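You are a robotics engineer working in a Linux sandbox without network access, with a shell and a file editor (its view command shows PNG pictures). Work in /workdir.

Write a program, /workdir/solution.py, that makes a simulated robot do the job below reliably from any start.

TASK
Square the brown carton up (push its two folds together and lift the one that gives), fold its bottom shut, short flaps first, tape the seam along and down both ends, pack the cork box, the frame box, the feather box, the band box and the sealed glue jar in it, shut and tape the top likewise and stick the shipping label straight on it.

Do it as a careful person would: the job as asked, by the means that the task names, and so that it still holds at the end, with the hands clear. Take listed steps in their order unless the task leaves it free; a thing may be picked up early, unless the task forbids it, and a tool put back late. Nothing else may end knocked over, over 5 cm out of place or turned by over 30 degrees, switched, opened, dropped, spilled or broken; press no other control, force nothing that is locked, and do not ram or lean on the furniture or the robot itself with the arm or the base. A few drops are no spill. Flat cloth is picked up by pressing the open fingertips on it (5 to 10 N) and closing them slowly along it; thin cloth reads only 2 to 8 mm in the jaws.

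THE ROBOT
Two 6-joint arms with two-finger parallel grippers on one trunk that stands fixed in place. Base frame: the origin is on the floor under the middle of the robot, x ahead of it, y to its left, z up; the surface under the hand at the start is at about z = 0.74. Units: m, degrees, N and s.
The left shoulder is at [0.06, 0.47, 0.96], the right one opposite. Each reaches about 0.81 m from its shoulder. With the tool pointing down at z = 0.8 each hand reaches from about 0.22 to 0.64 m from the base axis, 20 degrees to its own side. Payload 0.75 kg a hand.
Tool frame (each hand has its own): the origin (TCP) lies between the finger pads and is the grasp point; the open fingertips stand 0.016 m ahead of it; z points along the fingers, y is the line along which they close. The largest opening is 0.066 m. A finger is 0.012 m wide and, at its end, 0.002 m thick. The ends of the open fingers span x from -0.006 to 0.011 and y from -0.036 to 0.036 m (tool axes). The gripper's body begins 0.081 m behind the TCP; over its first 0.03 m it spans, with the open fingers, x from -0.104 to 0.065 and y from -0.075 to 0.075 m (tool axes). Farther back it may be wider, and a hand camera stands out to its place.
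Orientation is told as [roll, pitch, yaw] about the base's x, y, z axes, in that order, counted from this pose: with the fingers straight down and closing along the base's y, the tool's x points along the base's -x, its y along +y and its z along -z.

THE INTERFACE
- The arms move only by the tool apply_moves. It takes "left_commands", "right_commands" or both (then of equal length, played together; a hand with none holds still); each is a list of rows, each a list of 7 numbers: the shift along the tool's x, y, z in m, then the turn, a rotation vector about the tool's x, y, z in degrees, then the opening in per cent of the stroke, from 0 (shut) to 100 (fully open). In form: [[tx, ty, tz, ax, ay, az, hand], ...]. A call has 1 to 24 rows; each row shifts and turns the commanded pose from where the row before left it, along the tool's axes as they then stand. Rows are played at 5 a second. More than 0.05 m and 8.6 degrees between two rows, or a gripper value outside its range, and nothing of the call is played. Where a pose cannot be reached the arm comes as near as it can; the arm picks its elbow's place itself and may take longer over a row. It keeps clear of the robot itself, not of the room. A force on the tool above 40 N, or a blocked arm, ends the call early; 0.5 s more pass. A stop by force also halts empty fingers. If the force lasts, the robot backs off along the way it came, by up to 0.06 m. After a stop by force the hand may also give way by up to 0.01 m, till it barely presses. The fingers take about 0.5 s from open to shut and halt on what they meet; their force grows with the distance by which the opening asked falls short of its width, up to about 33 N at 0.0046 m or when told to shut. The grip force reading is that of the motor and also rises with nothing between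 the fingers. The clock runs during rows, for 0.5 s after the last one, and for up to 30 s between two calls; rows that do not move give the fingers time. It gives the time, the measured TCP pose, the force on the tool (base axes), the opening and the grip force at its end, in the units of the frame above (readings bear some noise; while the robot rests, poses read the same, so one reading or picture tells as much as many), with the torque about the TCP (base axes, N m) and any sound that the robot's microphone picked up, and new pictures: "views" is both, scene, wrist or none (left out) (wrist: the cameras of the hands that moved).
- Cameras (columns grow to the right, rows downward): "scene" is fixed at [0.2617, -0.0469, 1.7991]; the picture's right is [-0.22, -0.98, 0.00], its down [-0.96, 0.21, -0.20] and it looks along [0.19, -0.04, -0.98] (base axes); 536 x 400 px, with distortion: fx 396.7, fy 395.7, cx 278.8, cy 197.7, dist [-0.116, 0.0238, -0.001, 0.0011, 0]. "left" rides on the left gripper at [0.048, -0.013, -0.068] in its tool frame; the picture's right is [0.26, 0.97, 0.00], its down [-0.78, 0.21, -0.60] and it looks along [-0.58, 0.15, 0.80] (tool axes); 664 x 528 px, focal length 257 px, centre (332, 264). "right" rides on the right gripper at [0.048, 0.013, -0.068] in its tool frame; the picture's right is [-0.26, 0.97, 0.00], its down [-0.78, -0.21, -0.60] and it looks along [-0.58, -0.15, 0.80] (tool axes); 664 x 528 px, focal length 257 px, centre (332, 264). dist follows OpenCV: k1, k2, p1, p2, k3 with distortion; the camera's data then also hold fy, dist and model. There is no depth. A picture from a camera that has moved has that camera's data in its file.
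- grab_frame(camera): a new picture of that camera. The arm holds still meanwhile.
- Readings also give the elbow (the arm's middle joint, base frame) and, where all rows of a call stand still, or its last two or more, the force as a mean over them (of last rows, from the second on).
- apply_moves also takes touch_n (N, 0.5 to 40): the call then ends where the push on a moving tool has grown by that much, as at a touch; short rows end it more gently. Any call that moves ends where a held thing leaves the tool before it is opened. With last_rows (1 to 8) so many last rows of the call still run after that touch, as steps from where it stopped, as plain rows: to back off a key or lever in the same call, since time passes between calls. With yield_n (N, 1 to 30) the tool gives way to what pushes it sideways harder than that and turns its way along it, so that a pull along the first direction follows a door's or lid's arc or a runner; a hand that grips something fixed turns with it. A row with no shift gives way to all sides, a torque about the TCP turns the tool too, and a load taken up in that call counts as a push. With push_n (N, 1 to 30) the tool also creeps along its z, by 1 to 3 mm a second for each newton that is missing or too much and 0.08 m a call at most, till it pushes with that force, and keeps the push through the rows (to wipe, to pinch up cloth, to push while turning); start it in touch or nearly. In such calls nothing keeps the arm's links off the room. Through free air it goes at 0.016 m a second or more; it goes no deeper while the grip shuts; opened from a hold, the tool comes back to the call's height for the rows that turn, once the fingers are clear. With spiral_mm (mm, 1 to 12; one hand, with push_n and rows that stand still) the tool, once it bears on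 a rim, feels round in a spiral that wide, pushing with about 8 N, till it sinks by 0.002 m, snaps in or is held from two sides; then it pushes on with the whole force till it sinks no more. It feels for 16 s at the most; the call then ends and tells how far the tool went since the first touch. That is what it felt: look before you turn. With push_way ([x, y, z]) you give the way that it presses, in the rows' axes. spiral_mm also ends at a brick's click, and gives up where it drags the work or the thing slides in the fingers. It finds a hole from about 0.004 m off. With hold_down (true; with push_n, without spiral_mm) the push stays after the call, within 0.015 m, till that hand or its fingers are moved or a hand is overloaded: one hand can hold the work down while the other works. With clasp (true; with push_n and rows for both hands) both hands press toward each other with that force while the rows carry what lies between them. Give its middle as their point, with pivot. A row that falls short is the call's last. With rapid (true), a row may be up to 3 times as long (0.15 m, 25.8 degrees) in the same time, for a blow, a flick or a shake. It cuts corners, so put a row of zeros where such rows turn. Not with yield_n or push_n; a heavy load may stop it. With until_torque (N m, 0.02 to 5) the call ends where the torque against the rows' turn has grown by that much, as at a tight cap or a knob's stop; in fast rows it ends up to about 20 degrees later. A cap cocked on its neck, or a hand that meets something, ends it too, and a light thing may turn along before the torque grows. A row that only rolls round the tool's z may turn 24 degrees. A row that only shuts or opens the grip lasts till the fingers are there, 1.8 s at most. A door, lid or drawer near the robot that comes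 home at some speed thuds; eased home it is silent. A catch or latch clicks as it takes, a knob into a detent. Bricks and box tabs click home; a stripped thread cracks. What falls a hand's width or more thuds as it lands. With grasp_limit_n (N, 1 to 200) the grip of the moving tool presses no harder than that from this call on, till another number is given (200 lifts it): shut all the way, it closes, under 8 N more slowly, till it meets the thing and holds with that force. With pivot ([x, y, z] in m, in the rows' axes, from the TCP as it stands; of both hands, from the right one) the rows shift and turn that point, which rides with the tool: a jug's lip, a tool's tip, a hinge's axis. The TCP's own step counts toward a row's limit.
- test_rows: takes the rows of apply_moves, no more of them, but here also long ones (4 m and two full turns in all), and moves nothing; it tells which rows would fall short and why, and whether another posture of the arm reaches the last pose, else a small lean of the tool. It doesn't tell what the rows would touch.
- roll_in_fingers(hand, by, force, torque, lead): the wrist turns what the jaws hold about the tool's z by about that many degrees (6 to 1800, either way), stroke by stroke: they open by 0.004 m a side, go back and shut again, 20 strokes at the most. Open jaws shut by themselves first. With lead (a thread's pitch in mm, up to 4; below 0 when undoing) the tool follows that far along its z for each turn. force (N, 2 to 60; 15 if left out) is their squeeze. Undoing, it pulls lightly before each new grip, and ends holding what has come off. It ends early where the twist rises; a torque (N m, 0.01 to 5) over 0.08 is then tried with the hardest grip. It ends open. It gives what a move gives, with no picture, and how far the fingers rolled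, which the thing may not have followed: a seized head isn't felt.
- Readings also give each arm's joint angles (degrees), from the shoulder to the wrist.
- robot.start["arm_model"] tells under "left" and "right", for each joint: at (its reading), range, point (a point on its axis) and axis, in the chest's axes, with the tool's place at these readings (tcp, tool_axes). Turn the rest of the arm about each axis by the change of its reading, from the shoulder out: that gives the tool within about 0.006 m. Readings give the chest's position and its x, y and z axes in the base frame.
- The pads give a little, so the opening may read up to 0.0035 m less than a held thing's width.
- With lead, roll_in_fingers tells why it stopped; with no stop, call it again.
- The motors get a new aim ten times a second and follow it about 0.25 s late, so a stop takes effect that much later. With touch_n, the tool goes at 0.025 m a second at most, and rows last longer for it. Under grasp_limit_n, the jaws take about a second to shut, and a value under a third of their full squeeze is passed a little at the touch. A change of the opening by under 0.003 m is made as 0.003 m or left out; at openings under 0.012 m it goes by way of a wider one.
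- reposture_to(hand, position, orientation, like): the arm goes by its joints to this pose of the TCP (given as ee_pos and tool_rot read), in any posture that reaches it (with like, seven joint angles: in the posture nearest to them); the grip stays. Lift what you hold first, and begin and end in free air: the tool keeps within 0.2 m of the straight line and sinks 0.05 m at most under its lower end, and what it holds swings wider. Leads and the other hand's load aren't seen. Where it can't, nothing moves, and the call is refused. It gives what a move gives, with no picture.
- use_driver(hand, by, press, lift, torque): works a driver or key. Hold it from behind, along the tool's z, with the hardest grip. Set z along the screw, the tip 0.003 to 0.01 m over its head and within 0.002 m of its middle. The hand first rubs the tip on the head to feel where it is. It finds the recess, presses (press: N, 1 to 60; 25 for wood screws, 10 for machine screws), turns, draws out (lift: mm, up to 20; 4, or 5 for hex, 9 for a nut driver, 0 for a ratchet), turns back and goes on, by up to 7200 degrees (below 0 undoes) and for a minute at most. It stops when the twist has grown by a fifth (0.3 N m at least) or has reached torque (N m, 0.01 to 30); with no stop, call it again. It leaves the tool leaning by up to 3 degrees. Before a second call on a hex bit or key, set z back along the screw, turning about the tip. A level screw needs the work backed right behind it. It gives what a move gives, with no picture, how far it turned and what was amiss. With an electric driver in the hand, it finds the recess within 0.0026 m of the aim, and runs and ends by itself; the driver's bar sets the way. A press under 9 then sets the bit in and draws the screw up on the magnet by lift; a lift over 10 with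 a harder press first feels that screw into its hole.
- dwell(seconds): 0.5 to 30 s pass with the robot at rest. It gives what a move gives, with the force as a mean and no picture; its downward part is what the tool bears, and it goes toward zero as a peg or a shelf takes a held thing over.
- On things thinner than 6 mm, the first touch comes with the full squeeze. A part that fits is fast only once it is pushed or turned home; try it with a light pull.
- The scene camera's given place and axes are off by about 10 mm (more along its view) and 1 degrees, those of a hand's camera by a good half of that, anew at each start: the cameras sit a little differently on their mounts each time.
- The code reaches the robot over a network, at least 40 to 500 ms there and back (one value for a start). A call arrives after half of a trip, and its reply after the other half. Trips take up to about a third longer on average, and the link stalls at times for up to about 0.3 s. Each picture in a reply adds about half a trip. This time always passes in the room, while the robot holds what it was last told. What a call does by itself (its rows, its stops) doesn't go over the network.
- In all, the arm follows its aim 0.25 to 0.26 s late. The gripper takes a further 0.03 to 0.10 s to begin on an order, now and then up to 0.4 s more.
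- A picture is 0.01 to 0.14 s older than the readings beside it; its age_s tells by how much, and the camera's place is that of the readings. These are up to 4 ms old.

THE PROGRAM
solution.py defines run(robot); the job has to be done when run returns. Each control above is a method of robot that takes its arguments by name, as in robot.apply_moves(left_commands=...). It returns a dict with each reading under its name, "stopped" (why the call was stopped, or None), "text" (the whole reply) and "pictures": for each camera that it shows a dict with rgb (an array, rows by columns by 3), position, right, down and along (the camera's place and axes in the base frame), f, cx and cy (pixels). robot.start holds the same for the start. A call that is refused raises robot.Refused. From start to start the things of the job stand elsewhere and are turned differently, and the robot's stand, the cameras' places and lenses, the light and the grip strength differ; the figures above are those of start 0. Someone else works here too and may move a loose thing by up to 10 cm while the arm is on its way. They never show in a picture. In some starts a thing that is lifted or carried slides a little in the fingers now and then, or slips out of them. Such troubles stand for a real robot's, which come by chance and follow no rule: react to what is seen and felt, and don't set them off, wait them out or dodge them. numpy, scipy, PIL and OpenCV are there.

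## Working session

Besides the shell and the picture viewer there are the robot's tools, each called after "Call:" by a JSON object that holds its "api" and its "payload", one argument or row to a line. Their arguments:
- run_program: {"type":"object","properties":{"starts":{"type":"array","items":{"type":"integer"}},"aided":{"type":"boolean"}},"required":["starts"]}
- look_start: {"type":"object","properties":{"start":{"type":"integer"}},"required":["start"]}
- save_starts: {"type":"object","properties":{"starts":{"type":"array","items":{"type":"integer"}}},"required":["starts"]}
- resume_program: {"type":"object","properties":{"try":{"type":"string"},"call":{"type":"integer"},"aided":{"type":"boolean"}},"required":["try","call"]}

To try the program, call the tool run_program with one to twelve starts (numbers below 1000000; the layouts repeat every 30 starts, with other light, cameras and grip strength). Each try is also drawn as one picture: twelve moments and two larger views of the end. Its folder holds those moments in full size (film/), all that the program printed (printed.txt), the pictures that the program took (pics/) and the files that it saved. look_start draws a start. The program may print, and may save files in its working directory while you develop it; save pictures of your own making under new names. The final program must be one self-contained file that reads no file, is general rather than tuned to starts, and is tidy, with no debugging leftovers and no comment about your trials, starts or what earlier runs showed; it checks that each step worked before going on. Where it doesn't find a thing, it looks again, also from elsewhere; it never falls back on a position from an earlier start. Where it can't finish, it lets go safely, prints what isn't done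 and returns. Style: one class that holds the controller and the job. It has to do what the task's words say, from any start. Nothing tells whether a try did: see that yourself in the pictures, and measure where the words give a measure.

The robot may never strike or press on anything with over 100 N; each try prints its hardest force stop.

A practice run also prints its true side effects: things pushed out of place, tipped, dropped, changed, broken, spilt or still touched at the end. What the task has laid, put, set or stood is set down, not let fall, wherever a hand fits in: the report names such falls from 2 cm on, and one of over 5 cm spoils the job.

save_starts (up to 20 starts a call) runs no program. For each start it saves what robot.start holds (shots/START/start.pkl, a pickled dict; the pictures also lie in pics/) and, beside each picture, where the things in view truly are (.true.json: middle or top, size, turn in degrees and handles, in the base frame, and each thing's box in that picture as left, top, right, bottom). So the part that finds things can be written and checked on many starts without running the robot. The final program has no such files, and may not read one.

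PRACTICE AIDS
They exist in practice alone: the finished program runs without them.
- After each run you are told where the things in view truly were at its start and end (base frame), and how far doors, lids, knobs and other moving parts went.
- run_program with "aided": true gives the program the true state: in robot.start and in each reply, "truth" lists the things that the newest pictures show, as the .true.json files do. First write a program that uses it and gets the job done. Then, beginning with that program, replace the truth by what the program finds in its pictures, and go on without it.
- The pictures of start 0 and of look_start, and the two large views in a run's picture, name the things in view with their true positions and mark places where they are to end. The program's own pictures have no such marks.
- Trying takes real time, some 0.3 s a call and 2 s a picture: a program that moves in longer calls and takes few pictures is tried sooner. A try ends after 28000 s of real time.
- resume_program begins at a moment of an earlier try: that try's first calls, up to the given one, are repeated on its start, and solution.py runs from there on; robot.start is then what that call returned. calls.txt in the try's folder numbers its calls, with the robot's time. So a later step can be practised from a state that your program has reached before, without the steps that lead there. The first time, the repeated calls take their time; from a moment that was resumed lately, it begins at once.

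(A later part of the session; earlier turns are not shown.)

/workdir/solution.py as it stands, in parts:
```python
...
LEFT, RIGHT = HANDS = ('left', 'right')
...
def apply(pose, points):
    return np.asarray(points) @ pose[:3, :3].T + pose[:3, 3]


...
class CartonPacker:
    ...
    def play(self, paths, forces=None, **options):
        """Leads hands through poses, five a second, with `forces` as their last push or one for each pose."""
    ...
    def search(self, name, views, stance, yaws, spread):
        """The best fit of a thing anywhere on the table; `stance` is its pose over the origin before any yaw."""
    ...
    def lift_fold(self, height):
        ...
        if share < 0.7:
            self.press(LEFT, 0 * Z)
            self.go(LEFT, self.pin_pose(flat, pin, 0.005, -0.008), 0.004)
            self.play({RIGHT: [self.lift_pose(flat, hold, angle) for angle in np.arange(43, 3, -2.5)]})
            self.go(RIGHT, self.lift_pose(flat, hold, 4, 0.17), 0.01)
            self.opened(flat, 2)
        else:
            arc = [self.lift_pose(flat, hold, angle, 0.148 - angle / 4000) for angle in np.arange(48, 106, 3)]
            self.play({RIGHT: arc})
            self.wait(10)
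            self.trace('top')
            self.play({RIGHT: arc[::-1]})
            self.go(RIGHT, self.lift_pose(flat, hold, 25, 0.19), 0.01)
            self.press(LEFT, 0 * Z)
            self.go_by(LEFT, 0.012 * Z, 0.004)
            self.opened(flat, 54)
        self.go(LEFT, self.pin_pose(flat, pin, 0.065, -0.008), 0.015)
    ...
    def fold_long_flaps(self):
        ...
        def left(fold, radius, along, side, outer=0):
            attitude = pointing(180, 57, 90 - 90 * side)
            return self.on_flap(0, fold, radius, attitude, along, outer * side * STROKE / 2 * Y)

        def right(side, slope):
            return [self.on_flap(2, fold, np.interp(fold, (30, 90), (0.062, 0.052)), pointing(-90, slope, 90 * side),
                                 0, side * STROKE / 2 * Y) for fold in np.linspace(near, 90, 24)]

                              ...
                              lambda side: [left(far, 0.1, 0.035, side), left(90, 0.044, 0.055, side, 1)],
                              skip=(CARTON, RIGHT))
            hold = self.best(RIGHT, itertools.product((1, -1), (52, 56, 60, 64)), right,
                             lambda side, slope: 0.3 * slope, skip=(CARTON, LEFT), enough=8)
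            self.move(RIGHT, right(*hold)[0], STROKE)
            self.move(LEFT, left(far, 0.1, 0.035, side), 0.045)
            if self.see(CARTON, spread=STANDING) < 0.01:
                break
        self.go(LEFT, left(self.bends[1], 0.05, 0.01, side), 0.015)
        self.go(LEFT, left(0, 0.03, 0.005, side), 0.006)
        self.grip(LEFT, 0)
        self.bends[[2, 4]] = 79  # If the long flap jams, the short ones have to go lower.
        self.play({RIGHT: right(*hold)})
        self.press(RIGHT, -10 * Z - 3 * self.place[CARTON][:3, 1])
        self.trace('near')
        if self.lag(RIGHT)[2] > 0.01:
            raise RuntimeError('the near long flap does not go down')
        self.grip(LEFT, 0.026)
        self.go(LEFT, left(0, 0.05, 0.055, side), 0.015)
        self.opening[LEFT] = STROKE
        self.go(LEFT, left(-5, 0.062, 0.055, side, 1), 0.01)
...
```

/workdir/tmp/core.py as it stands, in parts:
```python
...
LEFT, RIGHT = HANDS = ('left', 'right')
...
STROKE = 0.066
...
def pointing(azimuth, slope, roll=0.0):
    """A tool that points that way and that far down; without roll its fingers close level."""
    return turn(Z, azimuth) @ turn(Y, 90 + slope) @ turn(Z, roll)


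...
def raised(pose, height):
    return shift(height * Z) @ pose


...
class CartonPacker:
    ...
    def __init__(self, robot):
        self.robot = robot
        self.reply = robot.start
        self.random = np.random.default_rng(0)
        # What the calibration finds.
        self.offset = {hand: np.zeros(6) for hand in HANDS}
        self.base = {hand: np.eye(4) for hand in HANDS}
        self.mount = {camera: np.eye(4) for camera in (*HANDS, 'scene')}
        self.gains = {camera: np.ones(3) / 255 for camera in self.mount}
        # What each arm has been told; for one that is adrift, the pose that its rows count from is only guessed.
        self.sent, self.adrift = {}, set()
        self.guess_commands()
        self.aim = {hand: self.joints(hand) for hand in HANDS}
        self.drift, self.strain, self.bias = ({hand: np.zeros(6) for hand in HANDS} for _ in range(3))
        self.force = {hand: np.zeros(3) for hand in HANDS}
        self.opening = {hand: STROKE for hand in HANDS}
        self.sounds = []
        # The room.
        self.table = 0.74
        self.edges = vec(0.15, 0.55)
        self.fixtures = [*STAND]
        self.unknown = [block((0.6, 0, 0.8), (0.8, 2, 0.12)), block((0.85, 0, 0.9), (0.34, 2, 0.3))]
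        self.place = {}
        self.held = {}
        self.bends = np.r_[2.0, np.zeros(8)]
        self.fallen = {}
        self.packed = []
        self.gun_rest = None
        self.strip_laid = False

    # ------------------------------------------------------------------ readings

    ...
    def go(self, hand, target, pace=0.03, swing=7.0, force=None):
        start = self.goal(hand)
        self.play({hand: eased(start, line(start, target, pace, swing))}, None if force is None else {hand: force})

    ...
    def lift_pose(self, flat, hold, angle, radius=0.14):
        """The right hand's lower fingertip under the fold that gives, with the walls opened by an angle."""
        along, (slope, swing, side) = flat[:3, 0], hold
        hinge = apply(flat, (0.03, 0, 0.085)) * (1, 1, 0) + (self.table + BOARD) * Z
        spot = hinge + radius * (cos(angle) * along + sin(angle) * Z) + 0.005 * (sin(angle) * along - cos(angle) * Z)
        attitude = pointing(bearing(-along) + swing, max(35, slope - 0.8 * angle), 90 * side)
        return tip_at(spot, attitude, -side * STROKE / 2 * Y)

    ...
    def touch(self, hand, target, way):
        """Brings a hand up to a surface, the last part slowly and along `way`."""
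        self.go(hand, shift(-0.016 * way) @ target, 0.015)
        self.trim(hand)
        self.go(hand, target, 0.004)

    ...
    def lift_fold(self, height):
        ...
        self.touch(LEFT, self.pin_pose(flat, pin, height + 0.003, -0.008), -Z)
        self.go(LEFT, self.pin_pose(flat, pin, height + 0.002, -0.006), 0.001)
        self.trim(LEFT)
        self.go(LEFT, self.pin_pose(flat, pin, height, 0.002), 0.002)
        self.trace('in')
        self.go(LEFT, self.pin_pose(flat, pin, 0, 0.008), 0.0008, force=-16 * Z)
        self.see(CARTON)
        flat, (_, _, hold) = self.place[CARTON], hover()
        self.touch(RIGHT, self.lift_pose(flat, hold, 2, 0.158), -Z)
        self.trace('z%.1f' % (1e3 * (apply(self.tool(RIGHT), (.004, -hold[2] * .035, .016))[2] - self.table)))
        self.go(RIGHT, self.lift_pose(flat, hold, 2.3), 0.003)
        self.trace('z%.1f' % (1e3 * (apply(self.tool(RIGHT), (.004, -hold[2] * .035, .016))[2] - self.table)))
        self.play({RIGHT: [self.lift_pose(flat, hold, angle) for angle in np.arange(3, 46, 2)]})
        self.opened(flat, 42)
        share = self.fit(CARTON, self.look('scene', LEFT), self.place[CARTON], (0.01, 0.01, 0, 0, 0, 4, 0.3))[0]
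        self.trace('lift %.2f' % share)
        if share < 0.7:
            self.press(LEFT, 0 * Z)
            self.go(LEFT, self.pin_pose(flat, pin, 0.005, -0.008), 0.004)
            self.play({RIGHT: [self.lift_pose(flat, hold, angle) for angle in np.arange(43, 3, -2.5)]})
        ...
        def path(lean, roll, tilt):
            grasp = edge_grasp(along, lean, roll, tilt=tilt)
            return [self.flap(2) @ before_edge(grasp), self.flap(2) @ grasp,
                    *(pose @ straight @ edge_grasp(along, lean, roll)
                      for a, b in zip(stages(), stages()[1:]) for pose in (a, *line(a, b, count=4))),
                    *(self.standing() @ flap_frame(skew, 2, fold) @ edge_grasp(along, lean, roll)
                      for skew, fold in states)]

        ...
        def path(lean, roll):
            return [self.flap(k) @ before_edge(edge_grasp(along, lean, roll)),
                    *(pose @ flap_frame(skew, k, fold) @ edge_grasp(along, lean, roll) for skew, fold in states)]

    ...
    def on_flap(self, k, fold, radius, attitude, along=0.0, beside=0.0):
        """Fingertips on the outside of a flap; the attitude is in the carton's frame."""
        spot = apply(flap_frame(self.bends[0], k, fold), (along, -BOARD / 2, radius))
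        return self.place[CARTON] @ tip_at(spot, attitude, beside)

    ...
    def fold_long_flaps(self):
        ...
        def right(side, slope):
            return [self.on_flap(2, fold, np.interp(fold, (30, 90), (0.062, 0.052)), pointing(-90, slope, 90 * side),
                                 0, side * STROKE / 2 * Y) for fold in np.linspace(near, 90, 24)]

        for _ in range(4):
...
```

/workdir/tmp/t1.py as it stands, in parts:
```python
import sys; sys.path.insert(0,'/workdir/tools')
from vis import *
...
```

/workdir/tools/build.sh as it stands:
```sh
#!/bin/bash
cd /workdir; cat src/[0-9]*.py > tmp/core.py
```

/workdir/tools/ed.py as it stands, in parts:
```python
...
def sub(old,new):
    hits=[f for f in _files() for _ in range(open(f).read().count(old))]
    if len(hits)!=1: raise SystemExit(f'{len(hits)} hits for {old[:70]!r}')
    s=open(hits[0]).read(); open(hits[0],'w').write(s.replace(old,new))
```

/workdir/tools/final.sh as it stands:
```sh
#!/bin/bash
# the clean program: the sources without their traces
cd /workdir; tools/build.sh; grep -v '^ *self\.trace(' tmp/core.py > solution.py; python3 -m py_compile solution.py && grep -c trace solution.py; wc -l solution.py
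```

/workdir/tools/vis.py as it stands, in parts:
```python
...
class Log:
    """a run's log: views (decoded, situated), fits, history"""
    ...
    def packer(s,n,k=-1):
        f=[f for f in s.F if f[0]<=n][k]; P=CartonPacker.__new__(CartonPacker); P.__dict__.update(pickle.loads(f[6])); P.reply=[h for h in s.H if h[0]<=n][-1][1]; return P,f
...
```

View /workdir/tmp/a.png

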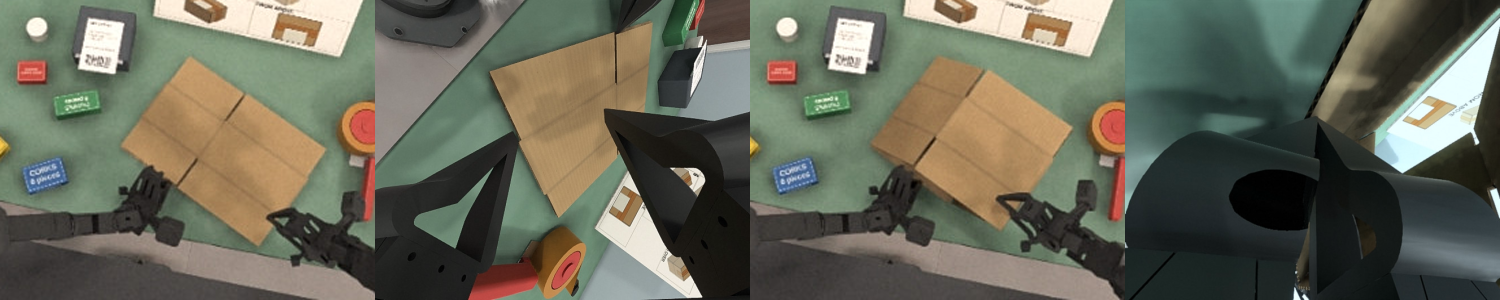

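```bash
cd /workdir && cat tools/ed.py && cat > tmp/e.py <<'E'
import sys; sys.path.insert(0,'/workdir/tools')
from ed import *
sub("""        self.touch(RIGHT, self.lift_pose(flat, hold, 2, 0.158), -Z)
""","""        rise, self.rise = self.rise, self.rise + 0.0015  # If the fingertip digs in, it has to come higher.
        self.touch(RIGHT, raised(self.lift_pose(flat, hold, 2, 0.158), rise), -Z)
""")
sub("""        self.go(RIGHT, self.lift_pose(flat, hold, 2.3), 0.003)
""","""        self.go(RIGHT, raised(self.lift_pose(flat, hold, 2.3), rise), 0.003)
        self.rise = 0.7 * rise
""")
sub("""        self.gun_rest = None
        self.strip_laid = False
""","""        self.gun_rest = None
        self.rise = 0.0
        self.strip_laid = False
""")
sub("""            return [self.on_flap(2, fold, np.interp(fold, (30, 90), (0.062, 0.052)), pointing(-90, slope, 90 * side),
                                 0, side * STROKE / 2 * Y) for fold in np.linspace(near, 90, 24)]
""","""            arc = [(fold, np.interp(fold, (30, 90), (0.062, 0.052))) for fold in np.linspace(near, 90, 24)]
            return [self.on_flap(2, *place, pointing(-90, slope, 90 * side), 0, side * STROKE / 2 * Y)
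                    for place in (*np.linspace((near + 10, 0.1), arc[0], 5), *arc)]
""")
E
python3 tmp/e.py; cat src/50_vision.py src/60_goods.py
```

```text
"""rep(file, name, text): replace a def (method or function) by name;  sub(file, old, new)"""
import re,glob
def _files(): return sorted(glob.glob('/workdir/src/[0-9]*.py'))+['/workdir/src/dev.py']*bool(glob.glob('/workdir/src/dev.py'))
def rep(name,text):
    for f in _files():
        s=open(f).read(); m=re.search(r'^( *)def %s\(.*\n(?:(?:\1 .*)?\n)*'%name,s,re.M)
        if m:
            tail=len(m[0])-len(m[0].rstrip('\n'))
            open(f,'w').write(s[:m.start()]+(text.strip('\n')+'\n'*tail if text else '')+s[m.end():]); return
    raise SystemExit('no def '+name)
def sub(old,new):
    hits=[f for f in _files() for _ in range(open(f).read().count(old))]
    if len(hits)!=1: raise SystemExit(f'{len(hits)} hits for {old[:70]!r}')
    s=open(hits[0]).read(); open(hits[0],'w').write(s.replace(old,new))
    # ------------------------------------------------------------------ seeing

    def look(self, *cameras):
        """New views from cameras, taken with the arms at rest."""
        hands = [hand for hand in HANDS if hand in cameras]
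        if hands:
            self.play({hand: [self.goal(hand)] for hand in hands}, views='both' if 'scene' in cameras else 'wrist')
        pictures = (self.reply if hands else self.robot.grab_frame(camera='scene'))['pictures']
        views = []
        for camera in cameras:
            shot = pictures[camera]
            told = axes(vec(*shot['along']), vec(*shot['down']), shot['position'])
            views.append(self.situate({
                'camera': camera, 'rgb': np.asarray(shot['rgb'], np.uint8), 'lens': vec(*shot.get('dist', [0] * 5)),
                'matrix': np.array([[shot['f'], 0, shot['cx'] - 0.5],
                                    [0, shot.get('fy', shot['f']), shot['cy'] - 0.5], [0, 0, 1]]),
                'told': told if camera == 'scene' else np.linalg.solve(self.read_pose(camera), told),
                'read': {hand: self.joints(hand) - self.offset[hand] for hand in HANDS},
                'gaps': {hand: self.gap(hand) for hand in HANDS}}))
        return views

    def camera_pose(self, view):
        camera = view['camera']
        pose = view['told'] @ self.mount[camera]
        if camera == 'scene':
            return pose
        return self.base[camera] @ forward(camera, view['read'][camera] + self.offset[camera])[0] @ pose

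    def situate(self, view):
        """Adds the camera's true pose, its colour balance and the arms' places to a view."""
        arms = [arm_spheres(hand, (view['read'][hand] + self.offset[hand])[None], hand_spheres(view['gaps'][hand]))
                for hand in HANDS]
        centres, radii = np.vstack([arm[0][0] for arm in arms]), 1.3 * np.hstack([arm[1] for arm in arms]) + 0.006
        pose = self.camera_pose(view)
        outside = norm(centres - pose[:3, 3]) > radii + 0.01
        return {**view, 'pose': pose, 'gains': self.gains[view['camera']], 'arms': (centres[outside], radii[outside])}

    def aim_camera(self, hand, target, azimuth, slope=55, away=0.28):
        """Brings a hand's camera to where it sees a point clear of the fingers, looking about that way."""
        sight = vec(-0.15, 0.05 * SIDE[hand], 1)
        poses, costs = [], []
        for swing, rise, stretch, roll in itertools.product((0, 25, -25, 50, -50, 80, -80), (0, 12, -12, -24),
                                                            (1, 1.3, 1.7), range(-90, 91, 30)):
            pose = shift(target) @ pointing(azimuth + swing, slope + rise, roll) @ shift(-away * stretch * Z)
            poses.append([pose @ np.linalg.inv(axes(sight, Y, (0.048, -0.012 * SIDE[hand], -0.068)))])
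            costs.append(0.1 * abs(swing) + 0.2 * abs(rise) + 12 * (stretch - 1) + 0.02 * abs(roll))
        self.move(hand, poses[self.choose(hand, poses, np.array(costs), enough=30)[0]][0], STROKE)

    def calibrate(self):
        """Finds the joints' offsets and the cameras' true places from many views of the table."""
        self.park(*HANDS)
        views = self.look('scene')
        for hand in HANDS:
            room, postures = self.gauge(hand), []
            while len(postures) < 13:
                point = self.random.uniform((0.28, -0.1, 0.94), (0.55, 0.45, 1.1)) * (1, SIDE[hand], 1)
                target = self.random.uniform((0.45, -0.2, 0.76), (0.7, 0.15, 0.76))
                roll = self.random.uniform(-30, 30) + 14 * (len(postures) - 6)
                q = self.posture(hand, axes(target - point, Y, point) @ turn(Z, roll) @ turn(Y, 25), 1)
                if self.leeway(hand, q) > 14 and room(q[None]).min() > 0.05:
                    postures.append(q)
            for q in postures:
                self.travel(hand, q)
                views += self.look(hand)
            self.park(hand)
        points = self.adjust(views)
        for camera in self.gains:
            pixels = np.vstack([view['rgb'][tinted(view, 'table') > 0.5] for view in views if view['camera'] == camera])
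            self.gains[camera] = TABLE_GREEN / pixels.mean(0)
        return [self.situate({key: view[key] for key in view if key != 'table'}) for view in views], points

    def adjust(self, views):
        """Fits the arms' and cameras' errors to the features that the views share; gives the features' places."""
        seen_in, track, rays = feature_tracks(views)
        arm = np.r_[1, 1, 1, 2, 2, 3, [0.005] * 3, [0.6] * 3, [0.003] * 3, 0.4, 0.4, 0]
        spread = np.r_[arm, arm, 0.01, 0.01, 0.02, 1, 1, 1]

        def solve(x, weights):
            errors = x * spread
            for hand, (offset, mount, base) in zip(HANDS, errors[:36].reshape(2, 3, 6)):
                self.offset[hand], self.mount[hand] = offset, motion(mount)
                self.base[hand] = shift(shoulder(hand)) @ motion(base) @ shift(-shoulder(hand))
            self.mount['scene'] = motion(errors[36:])
            return triangulate(np.array([self.camera_pose(view) for view in views])[seen_in], track, rays, weights)

        x, weights = np.zeros(len(spread)), np.ones(len(track))
        for tolerance in 0.004 * vec(30, 20, 10, 6, 4, 3, 2, 1.5, 1, 1, 1, 1):
            for _ in range(4):
                _, miss, depth = solve(x, weights)
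                trust = 1 / (1 + (norm(miss) / tolerance) ** 2)
                weights = (trust / np.maximum(depth, 0.1)) ** 2
            scale, miss = trust[:, None] / (1.5 * tolerance), solve(x, weights)[1]
            nudged = np.array([solve(x + 0.01 * e, weights)[1] for e in np.eye(len(x))])
            slopes = ((nudged - miss) * scale * 100).reshape(len(x), -1)
            x -= np.linalg.solve(slopes @ slopes.T + np.eye(len(x)), slopes @ (miss * scale).ravel() + x)
        points, miss, _ = solve(x, weights)
        if np.median(norm(miss)) > 0.003:
            raise RuntimeError('the views do not agree on where the cameras are')
        return points[np.bincount(track, norm(miss) < 0.003) >= 4]

    def fit(self, name, views, pose, spread, frame=None, reaches=(0.03, 0.02, 0.012, 0.006, 0.004, 0.003)):
        """Fits a thing's outline to views; gives the share of it that is confirmed, its pose and its bends.

        `spread` tells how far each of these may be off: shift and turn in `frame`, then the carton's bends.
        """
        spread = np.pad(np.asarray(spread, float), (0, 15 - len(spread)))
        free = np.flatnonzero(spread)
        frame = shift(pose[:3, 3]) if frame is None else frame
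        inner, others = np.linalg.solve(frame, pose), self.obstacles([name])

        def model(x):
            step = np.zeros(15)
            step[free] = x * spread[free]
            moved, bends = frame @ motion(step) @ inner, self.bends + step[6:]
            return {colour: moved @ boxes for colour, boxes in self.parts(name, bends).items()}, moved, bends

        x, share = np.zeros(len(free)), 0.0
        samples = {colour: edge_points(boxes, 0.009 if name in (CARTON, GUN) else 0.005)
                   for colour, boxes in self.parts(name).items() if colour}
        for reach in reaches:
            parts, nudged = model(x)[0], [model(x + 0.001 * e)[0] for e in np.eye(len(x))]
            normal, pull, confirmed, total = np.eye(len(x)), -x, 0, 8
            for colour, (index, places, _) in samples.items():
                screens = np.concatenate([others, *(boxes for key, boxes in parts.items() if key != colour)])
                moved = np.array([on_boxes(other[colour], index, places) for other in nudged])
                for view in views:
                    chosen, pixels, normals = outline(view, parts[colour], samples[colour], screens)
                    if len(chosen) < 4:
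                        continue
                    size = norm(moved[0, chosen] - view['pose'][:3, 3]).mean() / view['matrix'][0, 0]
                    span = int(np.clip(reach / size, 3, 40))
                    miss, clarity = nearest_edges(view, colour, pixels, normals, span)
                    slopes = ((project(view, moved[:, chosen]) - pixels) * normals).sum(-1) * 1000
                    weights = np.where(clarity > 0.2, clarity, 0) / (1 + (3 * miss / span) ** 2) ** 2 * 2 / span
                    normal, pull = normal + (slopes * weights) @ slopes.T, pull + slopes @ (weights * miss)
                    confirmed += ((clarity > 0.2) & (np.abs(miss) < max(1.3, 0.002 / size))).sum()
                    total += len(chosen)
            x, share = x + np.linalg.solve(normal, pull), confirmed / total
        return (share, *model(x)[1:])

    def search(self, name, views, stance, yaws, spread):
        """The best fit of a thing anywhere on the table; `stance` is its pose over the origin before any yaw."""
        parts, scores = self.parts(name), np.zeros((len(yaws), *GRID.shape[:2]))
        for colour in filter(None, parts):
            heights = wireframe(stance @ parts[colour])[:, 2]
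            levels, width = ((0.15, 0.9), 21) if name == CARTON and np.ptp(heights) > 0.06 else ((0.5,), 7)
            votes = np.min([top_view(views, colour, heights.min() + level * np.ptp(heights), np.array(self.fixtures))
                            for level in levels], 0)
            for score, yaw in zip(scores, yaws):
                inside = footprint(parts, colour, turn(Z, yaw) @ stance)
                ring = cv2.dilate(inside, np.ones((width, width))) - inside
                score += cv2.filter2D(votes, -1, inside / inside.sum() - ring / ring.sum(), borderType=0)
        scores[:, (GRID[..., 0] < self.edges[0] - 0.02) | (GRID[..., 1] > self.edges[1] + 0.02)] = 0
        best = (0.0, None, None)
        for _ in range(6):
            k, i, j = np.unravel_index(scores.argmax(), scores.shape)
            scores[max(k - 2, 0):k + 3, norm(GRID - GRID[i, j]) < 0.04] = 0
            scores[:, norm(GRID - GRID[i, j]) < 0.04] *= 0.7
            share, pose, bends = self.fit(name, views, shift(GRID[i, j]) @ turn(Z, yaws[k]) @ stance, spread)
            if 0.3 < share < 0.6:
                share, pose, bends = self.fit(name, views, pose, spread)
            strayed = norm((pose - {**self.fallen, **self.place}.get(name, pose))[:2, 3])
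            doubt = 0.15 * (strayed > 0.15 and name in self.place) + 0.2 * (strayed > 0.6)
            best = max(best, (share - doubt, pose, bends), key=first)
            if best[0] > 0.72 or scores.max() < 0.15:
                break
        return best

    def resting(self, attitude, name=CARTON):
        """A thing's pose when it rests on the table over the origin."""
        corners = [apply(box, CORNERS) for box in attitude @ self.body(name)]
        return raised(attitude, self.table - np.min(corners, (0, 1))[2])

    def stances(self, name):
        """The ways in which a thing may rest on the table, each with the yaws that tell its poses apart."""
        if name == CARTON and name in self.place:
            others = ((0, np.arange(40, 220, 10)), (90, np.arange(-180, 180, 10)), (180, np.arange(-150, 30, 10)))
            return [(shift(self.place[name][:3, 3] * (-1, -1, 0)) @ self.place[name], np.arange(-80, 81, 10)),
                    *((self.resting(turn(X, angle)), yaws) for angle, yaws in others
                      if self.bends[0] > 20 and not self.packed and abs(cos(angle) - self.place[name][2, 2]) > 0.03
                      and (angle < 180 or self.bends[5] > 45))]
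        rest = shift((self.table + RESTING[name]) * Z)
        if name == CARTON:
            return [(rest @ turn(X, 90), np.arange(-170, 0, 10))]
        yaws = bearing(self.place.get(name, rest)[:3, 0]) + np.arange(-90, 270 if name == GUN else 90, 10)
        lost = name in self.fallen and name not in self.place
        return [(rest, np.zeros(1) if name == JAR else yaws),
                *((self.resting(attitude, name), yaws) for attitude in FALLEN.get(name, ()) if lost)]

    def find(self, name, views, spread=ON_TABLE):
        """Brings a thing's place up to date from views, wherever it now is; tells whether it was seen."""
        found = (0.0,)
        if name in self.place:
            share, pose, bends = self.fit(name, views, self.place[name], spread)
            steadied = name == CARTON and any(self.force[hand].any() or self.clamped(hand) and hand not in self.held
                                              for hand in HANDS)
            found = share + 0.2 * steadied, pose, bends
        for k, (stance, yaws) in enumerate(self.stances(name)):
            if found[0] < ((0.6, 0.4) if name == CARTON else (0.72, 0.9))[k > 0]:
                found = max(found, self.search(name, views, stance, yaws, spread), key=first)
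        if found[0] < (0.4 if name in self.fallen else 0.5):
            return False
        _, self.place[name], self.bends = found
        if name == LABEL:
            self.place[FEEDER] = self.place[LABEL]
        return True

    def look_around(self):
        """Views of the whole table, from above and from the hands that are free."""
        free = [hand for hand in HANDS if not (self.force[hand].any() or self.clamped(hand))]
        self.stand_back(*free)
        views = self.look('scene')
        for hand, target in itertools.product(free, (vec(0.42, 0, 0), vec(0.48, 0.28, 0))):
            self.aim_camera(hand, target * (1, SIDE[hand], 1) + self.table * Z, -45 * SIDE[hand], away=0.35)
            views += self.look(hand)
            self.park(hand)
        return views

    def see(self, name, cameras=('scene', *HANDS), spread=ON_TABLE):
        """Looks at a thing, if need be from elsewhere; tells how far it is from where it was thought to be."""
        before = self.place.get(name, np.eye(4))
        if self.find(name, self.look(*cameras), spread):
            step = between(before, self.place[name])
            return norm(step[:3]) + 0.001 * norm(step[3:]) * (name != JAR)
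        if not self.find(name, self.look_around(), spread):
            raise RuntimeError(f'the {name} is not to be seen')
        return np.inf

    def seek_fallen(self, name):
        """Finds a thing that has slipped out of the fingers."""
        self.fallen[name] = self.place.pop(name, self.fallen[name])
        spot = vec(*self.fallen[name][:2, 3], self.table)
        hand = LEFT if spot[1] > 0 else RIGHT
        views = self.look_around()
        self.aim_camera(hand, spot, -45 * SIDE[hand], 75, 0.32)
        views += self.look(hand)
        self.park(hand)
        if not self.find(name, views, (0.03, 0.03, 0.01, 4, 4, 15)):
            raise RuntimeError(f'the {name} has fallen and is not to be seen')

    def review(self):
        """Checks from above that the loose things are still where they were."""
        views = self.look('scene')
        for name in (GUN, LABEL, *GOODS):
            if name not in self.packed and not self.holds(name):
                points = wireframe(self.place[name] @ self.body(name))
                if (in_sight(views[0], points, self.obstacles([name])).mean() > 0.7
                        and self.fit(name, views, self.place[name], [1e-5], reaches=[0.008])[0] < 0.35):
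                    self.find(name, views)

    def survey(self):
        """Calibrates, then finds the table and everything on it."""
        views, points = self.calibrate()
        self.unknown = []
        names = (CARTON, LABEL, GUN, *GOODS)
        missing = [name for name in names if not self.find(name, views, (0.03, 0.03, 0.01, 0, 0, 15))]
        if len(missing) == len(names):
            raise RuntimeError('nothing is to be seen on the table')
        self.table = np.percentile([self.place[n][2, 3] - RESTING[n] for n in names if n not in missing], 70)
        for name in self.place:
            self.place[name][2, 3] = self.table + RESTING.get(name, RESTING[LABEL])
        green = top_view(views, 'table', self.table, self.obstacles()) > 0.5
        self.edges = vec(GRID[green.sum(1) > 30, 0, 0].min(), GRID[0, green.sum(0) > 20, 1].max())
        self.fence_off(points[(np.abs(points - (0.78, -0.1, self.table + 0.19)) < (0.22, 0.5, 0.1)).all(1)])
        for name in missing:
            self.see(name)
        self.fixtures.append(block((0.5, self.place[GUN][1, 3] - 0.36, self.table), (0.6, 0.4, 0.16)))

    def fence_off(self, points):
        """Makes an obstacle of the board that stands behind the work, from the features on it."""
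        if len(points) < 15:
            return
        terms = np.c_[np.ones(len(points)), points[:, 1:]]
        plane = vec(np.median(points[:, 0]), 0, 0)
        for tolerance in np.geomspace(0.06, 0.01, 12):
            trust = 1 / (1 + ((terms @ plane - points[:, 0]) / tolerance) ** 2)
            plane = np.linalg.lstsq(terms * trust[:, None], points[:, 0] * trust, rcond=None)[0]
        right, left = np.percentile(points[trust > 0.5, 1], (2, 98)) + (-0.08, 0.03)
        middle = vec(0, (right + left) / 2, self.table + 0.13)
        middle[0] = plane @ (1, *middle[1:])
        self.fixtures.append(axes(vec(1, *-plane[1:]), Y, middle) @ block(0.05 * Z, (0.32, left - right, 0.1)))

    # ------------------------------------------------------------------ carrying things

    def pick(self, hand, name, grasp, width, limit=14):
        """Takes a thing up with the tool at `grasp` in its frame; False if it is no longer where it was."""
        self.move(hand, raised(self.place[name] @ grasp, 0.07), STROKE)
        if self.see(name, (hand, 'scene')) > 0.015:
            return False
        self.go(hand, raised(self.place[name] @ grasp, 0.04), 0.008)
        self.trim(hand)
        if self.see(name, (hand,)) > 0.015:
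            return False
        self.go(hand, raised(self.place[name] @ grasp, 0.033), 0.004)
        self.go(hand, self.place[name] @ grasp, 0.006)
        self.grip(hand, 0, grasp_limit_n=limit)
        if abs(self.gap(hand) + 0.001 - width) > 0.005:
            self.grip(hand, STROKE, grasp_limit_n=200)
            self.go_by(hand, 0.07 * Z)
            return False
        self.held[hand] = name, np.linalg.inv(grasp)
        if name != GUN:
            self.go_by(hand, 0.06 * Z, 0.01)
        return True

    def check_grip(self, hand, *cameras):
        """Sees how a thing has slid between the pads; tells whether it was seen there."""
        name, grip = self.held[hand]
        views = self.look(*cameras or [hand])
        if self.has_lost(hand):
            raise RuntimeError(f'the {name} slipped out of the fingers')
        tool, share = self.tool(hand), 0.0
        slide, droops, slips = (0.004, (0, -6, -12, 6), GUN_SLIPS) if name == GUN else (0.01, (0,), (0,))
        for k, slip in enumerate(slips):
            for droop in droops if k == 0 or share < 0.55 else ():
                found = self.fit(name, views, tool @ turn(Y, droop) @ grip @ shift(slip),
                                 (slide, 0.0005, slide, 0.5, 10, 0.5), tool)
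                if found[0] > share + 0.03 * bool(k):
                    share, pose, _ = found
        if share > 0.4:
            self.held[hand] = name, np.linalg.solve(tool, pose)
        self.trace('grip %.2f %s' % (share, (between(grip, self.held[hand][1]) * np.repeat([1e3, 1], 3)).round()), name)
        return share > 0.4

    def holding_at(self, hand, pose):
        """The tool pose that brings the held thing to a pose."""
        return pose @ np.linalg.inv(self.held[hand][1])

    def let_go(self, hand, opening=STROKE):
        name = self.held[hand][0]
        self.place[name] = self.pose_of(name)
        del self.held[hand]
        self.grip(hand, opening, grasp_limit_n=200)

    def put(self, hand, pose):
        """Sets the held thing down on the table."""
        self.move(hand, self.holding_at(hand, raised(pose, 0.06)))
        self.check_grip(hand, 'scene', hand)
        self.lower(hand, pose)

    def lower(self, hand, pose):
        name = self.held[hand][0]
        self.go(hand, self.holding_at(hand, raised(pose, 0.018)), 0.01)
        self.trim(hand)
        self.go(hand, self.holding_at(hand, pose), 0.005)
        self.let_go(hand)
        self.place[name] = pose
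        self.go_by(hand, 0.07 * Z, 0.015)
        self.see(name, (hand, 'scene'))

    def plan_carry(self, hand, name, poses, costs):
        """The cheapest way for a hand to bring one of the goods to one of the poses.

        Gives the cost, the tool's pose on the thing before and after the fingers square it, its width and the pose.
        """
        size, options = SIZES[name], []
        yaws = range(0, 360, 20) if name == JAR else range(0, 360, 90 if size[0] < 0.061 else 180)
        for yaw, slope, (lean, twist) in itertools.product(yaws, (90, 80, 70, 60, 50, 42),
                                                           ((0, 0), (13, 0), (-13, 0), (0, 18), (0, -18))):
            width = size[0] if yaw % 180 == 90 else size[1]
            if not (lean or twist) or width < 0.056 and name != JAR:
                tip = (0.008 + 0.0004 * abs(lean) - size[2] / 2) * Z + 0.01 * cos(slope) * heading(yaw)
                grasp = tip_at(tip, pointing(yaw, slope))
                options.append((0.05 * abs(80 - slope) + 3 * (width > 0.058) + 80 * width * bool(lean or twist),
                                turn(heading(yaw), lean) @ turn(Z, twist) @ grasp, grasp, width))
        margins = np.minimum(self.margins(hand, self.place[name] @ [option[1] for option in options], [name]), 9)
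        ranked = [(cost - min(margin, 8 * margin - 28), *rest)
                  for margin, (cost, *rest) in zip(margins, options) if margin > -1]
        best = (np.inf, None, None, None, None)
        for cost, taking, grasp, width in sorted(ranked, key=first)[:4] if len(poses) else ():
            paths = np.stack([raised(poses @ grasp, height) for height in np.linspace(0, 0.07, 4)], 1)
            k, margin = self.choose(hand, paths, costs, STROKE, [name], enough=9)
            if margin > 2:
                best = min(best, (cost + costs[k] - margin, taking, grasp, width, poses[k]), key=first)
        return best

    def free_places(self, name, spot, keep_out=(), within=1.0):
        """The poses in which one of the goods could stand on the table, and what each costs."""
        cells = GRID[::4, ::4].reshape(-1, 3)
        cells = cells[(norm(cells[:, :2] - spot) < within) & (cells[:, 0] < 0.62)]
        rest = (self.table + SIZES[name][2] / 2) * Z
        boxes = np.array([*self.obstacles([name]), *keep_out, self.place[LABEL] @ block(0.01 * X, (0.19, 0.15, 0.2)),
                          self.place[GUN] @ block((-0.2, 0.0315, 0), (0.3, 0.115, 0.2))])
        poses, costs = [], []
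        for yaw in range(0, 360, 30):
            points = cells[:, None] + rest + wireframe(turn(Z, yaw) @ self.body(name))
            room = distance(points, boxes).min((1, 2))
            inside = (points[..., 0].min(1) > self.edges[0]) & (points[..., 1].max(1) < self.edges[1])
            for cell, spare in zip(cells[inside & (room > 0.008)], room[inside & (room > 0.008)]):
                poses.append(shift(cell + rest) @ turn(Z, yaw))
                costs.append(40 * norm(cell[:2] - spot) + 150 * max(cell[0] - 0.54, 0) - 250 * min(spare, 0.03))
        return np.reshape(poses, (-1, 4, 4)), np.array(costs)

    def ferry(self, name, spot, keep_out, onward=None):
        """Moves one of the goods to the free place nearest to a spot; tells whether there was a way.

        With `onward` grasps, it has to be a place from which the right hand can take it with one of them.
        """
        for _ in range(4):
            poses, costs = self.free_places(name, spot, keep_out, 1 if onward is None else 0.16)
            if onward is not None:
                suited = self.margins(RIGHT, poses[:, None] @ onward[::len(onward) // 2], [name, LEFT]).max(1) > 9
                poses, costs = poses[suited], costs[suited]
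            plans = {hand: self.plan_carry(hand, name, poses, costs) for hand in HANDS}
            hand = min(plans, key=lambda hand: plans[hand][0])
            _, taking, grasp, width, pose = plans[hand]
            if grasp is None:
                return False
            self.park(OTHER[hand])
            if self.pick(hand, name, taking, width):
                self.held[hand] = name, np.linalg.inv(grasp)
                self.put(hand, pose)
                return True
        raise RuntimeError(f'the {name} cannot be picked up')

    def put_aside(self, hand):
        """Sets one of the goods down on the nearest free place."""
        name = self.held[hand][0]
        poses, costs = self.free_places(name, self.place[name][:2, 3])
        paths = np.stack([self.holding_at(hand, raised(poses, height)) for height in (0, 0.03, 0.06)], 1)
        self.put(hand, poses[self.choose(hand, paths, costs, STROKE, enough=12)[0]])

    def lay_flat(self, name):
        """Tips a box that has fallen on its long edge over; from any other side the fingers can turn it."""
        def stroke(way, azimuth, slope):
            return [tip_at(top + way * ahead * normal + up * Z, pointing(azimuth, slope))
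                    for ahead, up in ((-0.045, 0.05), (-0.045, -0.028), (0.035, 0))]

        for _ in range(2):
            if name not in (CORKS, FEATHERS) or abs(self.place[name][2, 1]) < 0.7 or self.in_carton(name):
                return
            normal, top = self.place[name][:3, 2], self.place[name][:3, 3] + SIZES[name][1] / 2 * Z
            hand, inward = LEFT if top[1] > 0 else RIGHT, normal[:2] @ unit((0.5, -0.1) - top[:2])
            over, beside, beyond = stroke(*self.best(
                hand, itertools.product((-1, 1), range(-90, 91, 30), (85, 70, 55)), stroke,
                lambda way, azimuth, slope: -8 * way * inward - 0.1 * slope, opening=0, skip=[name]))
            self.move(hand, over, 0)
            self.go(hand, beside, 0.015)
            self.go(hand, beyond, 0.005)
            self.go_by(hand, 0.07 * Z)
            self.park(hand)
            self.seek_fallen(name)

    def in_the_way(self, boxes, room=0.0):
        return [name for name in GOODS if name not in self.packed
                and distance(wireframe(self.place[name] @ self.body(name)), np.array(boxes)).min() < room]

    def hand_room(self, pose, opening):
        """Boxes round those parts of a hand that come low enough to meet the goods."""
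        spheres = hand_spheres(opening)
        return [block(centre, [2 * radius + 0.02] * 3) for centre, radius
                in zip(apply(pose, spheres[:, :3]), spheres[:, 3]) if centre[2] - radius < self.table + 0.05]

    def make_room(self, boxes):
        """Moves the goods that stand in the boxes aside."""
        for _ in range(8):
            self.park(*HANDS)
            self.review()
            names = sorted(self.in_the_way(boxes), key=lambda name: -self.place[name][1, 3])
            if not any(self.ferry(name, SIDING, boxes) for name in names):
                break
        if self.in_the_way(boxes, -0.02):
            raise RuntimeError('there is no room to work on the table')
```

```bash
cd /workdir && cat > tmp/e.py <<'E'
import sys; sys.path.insert(0,'/workdir/tools')
from ed import *
sub("""            arc = [(fold, np.interp(fold, (30, 90), (0.062, 0.052))) for fold in np.linspace(near, 90, 24)]
            return [self.on_flap(2, *place, pointing(-90, slope, 90 * side), 0, side * STROKE / 2 * Y)
                    for place in (*np.linspace((near + 10, 0.1), arc[0], 5), *arc)]
""","""            places = [(fold, np.interp(fold, (30, 90), (0.062, 0.052))) for fold in np.linspace(near, 90, 24)]
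            return [self.on_flap(2, *place, pointing(-90, slope, 90 * side), 0, side * STROKE / 2 * Y)
                    for place in ((near + 10, 0.1), *places)]
""")
sub("""        self.go(LEFT, left(self.bends[1], 0.05, 0.01, side), 0.015)
""","""        _, *arc = right(*hold)
        self.go(RIGHT, arc[0], 0.01)
        self.go(LEFT, left(self.bends[1], 0.05, 0.01, side), 0.015)
""")
sub("self.play({RIGHT: right(*hold)})","self.play({RIGHT: arc})")
E
python3 tmp/e.py; tools/final.sh; cat > tmp/t1.py <<'E'
import sys; sys.path.insert(0,'/workdir/tools')
from vis import *
for d in sorted(glob.glob('/workdir/runs/112_*')):
    L=Log(d.split('/')[-1]); P,f=L.packer(300)
    print([(1e3*(apply(P.base[h],(.39,-.13,.8))-(.39,-.13,.8))).round() for h in HANDS])
E
python3 tmp/t1.py; cat > tools/lint.py <<'E'
import ast,sys,re
src=open('/workdir/solution.py').read(); t=ast.parse(src)
print('long',[i+1 for i,l in enumerate(src.split('\n')) if len(l)>120 or l!=l.rstrip()])
loads={n.id for n in ast.walk(t) if isinstance(n,ast.Name) and isinstance(n.ctx,ast.Load)}|{n.attr for n in ast.walk(t) if isinstance(n,ast.Attribute) and isinstance(n.ctx,ast.Load)}
for n in ast.walk(t):
    if isinstance(n,ast.FunctionDef):
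        if n.name not in loads and not n.name.startswith('__'): print('unused def',n.name)
        L={m.id for m in ast.walk(n) if isinstance(m,ast.Name) and isinstance(m.ctx,ast.Load)}
        for m in ast.walk(n):
            if isinstance(m,ast.Name) and isinstance(m.ctx,ast.Store) and m.id not in L and m.id!='_': print('unused var',n.name,m.id,m.lineno)
        for a in n.args.args:
            if a.arg not in L and a.arg!='self': print('unused arg',n.name,a.arg)
    if isinstance(n,ast.Attribute) and isinstance(n.ctx,ast.Store) and n.attr not in loads: print('unused attr',n.attr)
    if isinstance(n,(ast.Import,ast.ImportFrom)):
        for a in n.names:
            if (a.asname or a.name) not in loads: print('unused import',a.name)
for n in t.body:
    if isinstance(n,ast.Assign):
        for m in ast.walk(n):
            if isinstance(m,ast.Name) and isinstance(m.ctx,ast.Store) and m.id not in loads and m.id!='_': print('unused const',m.id)
print([l.strip() for l in src.split('\n') if re.search(r'print\(|open\(|truth|pickle',l)])
E
python3 tools/lint.py
```

```text
0
2395 solution.py
[array([ 1., -1.,  5.]), array([-1., -0., -5.])]
[array([-1.,  2., -1.]), array([ 1., -2.,  3.])]
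[array([ 0.,  0., -3.]), array([-1.,  1., -1.])]
[array([-2.,  3., -3.]), array([ 1., -2.,  4.])]
[array([-1.,  0.,  0.]), array([ 1., -0., -1.])]
[array([-0.,  3.,  3.]), array([ 0., -2., -0.])]
[array([-1., -2., -3.]), array([ 1.,  2., -1.])]
[array([-1., -1., -3.]), array([1., 1., 1.])]
[array([-1.,  1., -3.]), array([ 1., -0.,  2.])]
[array([-1.,  0., -3.]), array([1., 0., 1.])]
long []
unused var search score 1060
unused var search score 1063
['def footprint(parts, colour, pose, radius=64):', 'inside = footprint(parts, colour, turn(Z, yaw) @ stance)', "print(f'While clearing the {hand} hand: {trouble}.')", "print(f'Mishap: {trouble}.')", 'print(f\'Gave up, because {trouble}. Not done: {", ".join(what for what, _ in steps[k:])}.\')', "print('The carton is packed, taped and labelled.')"]
```

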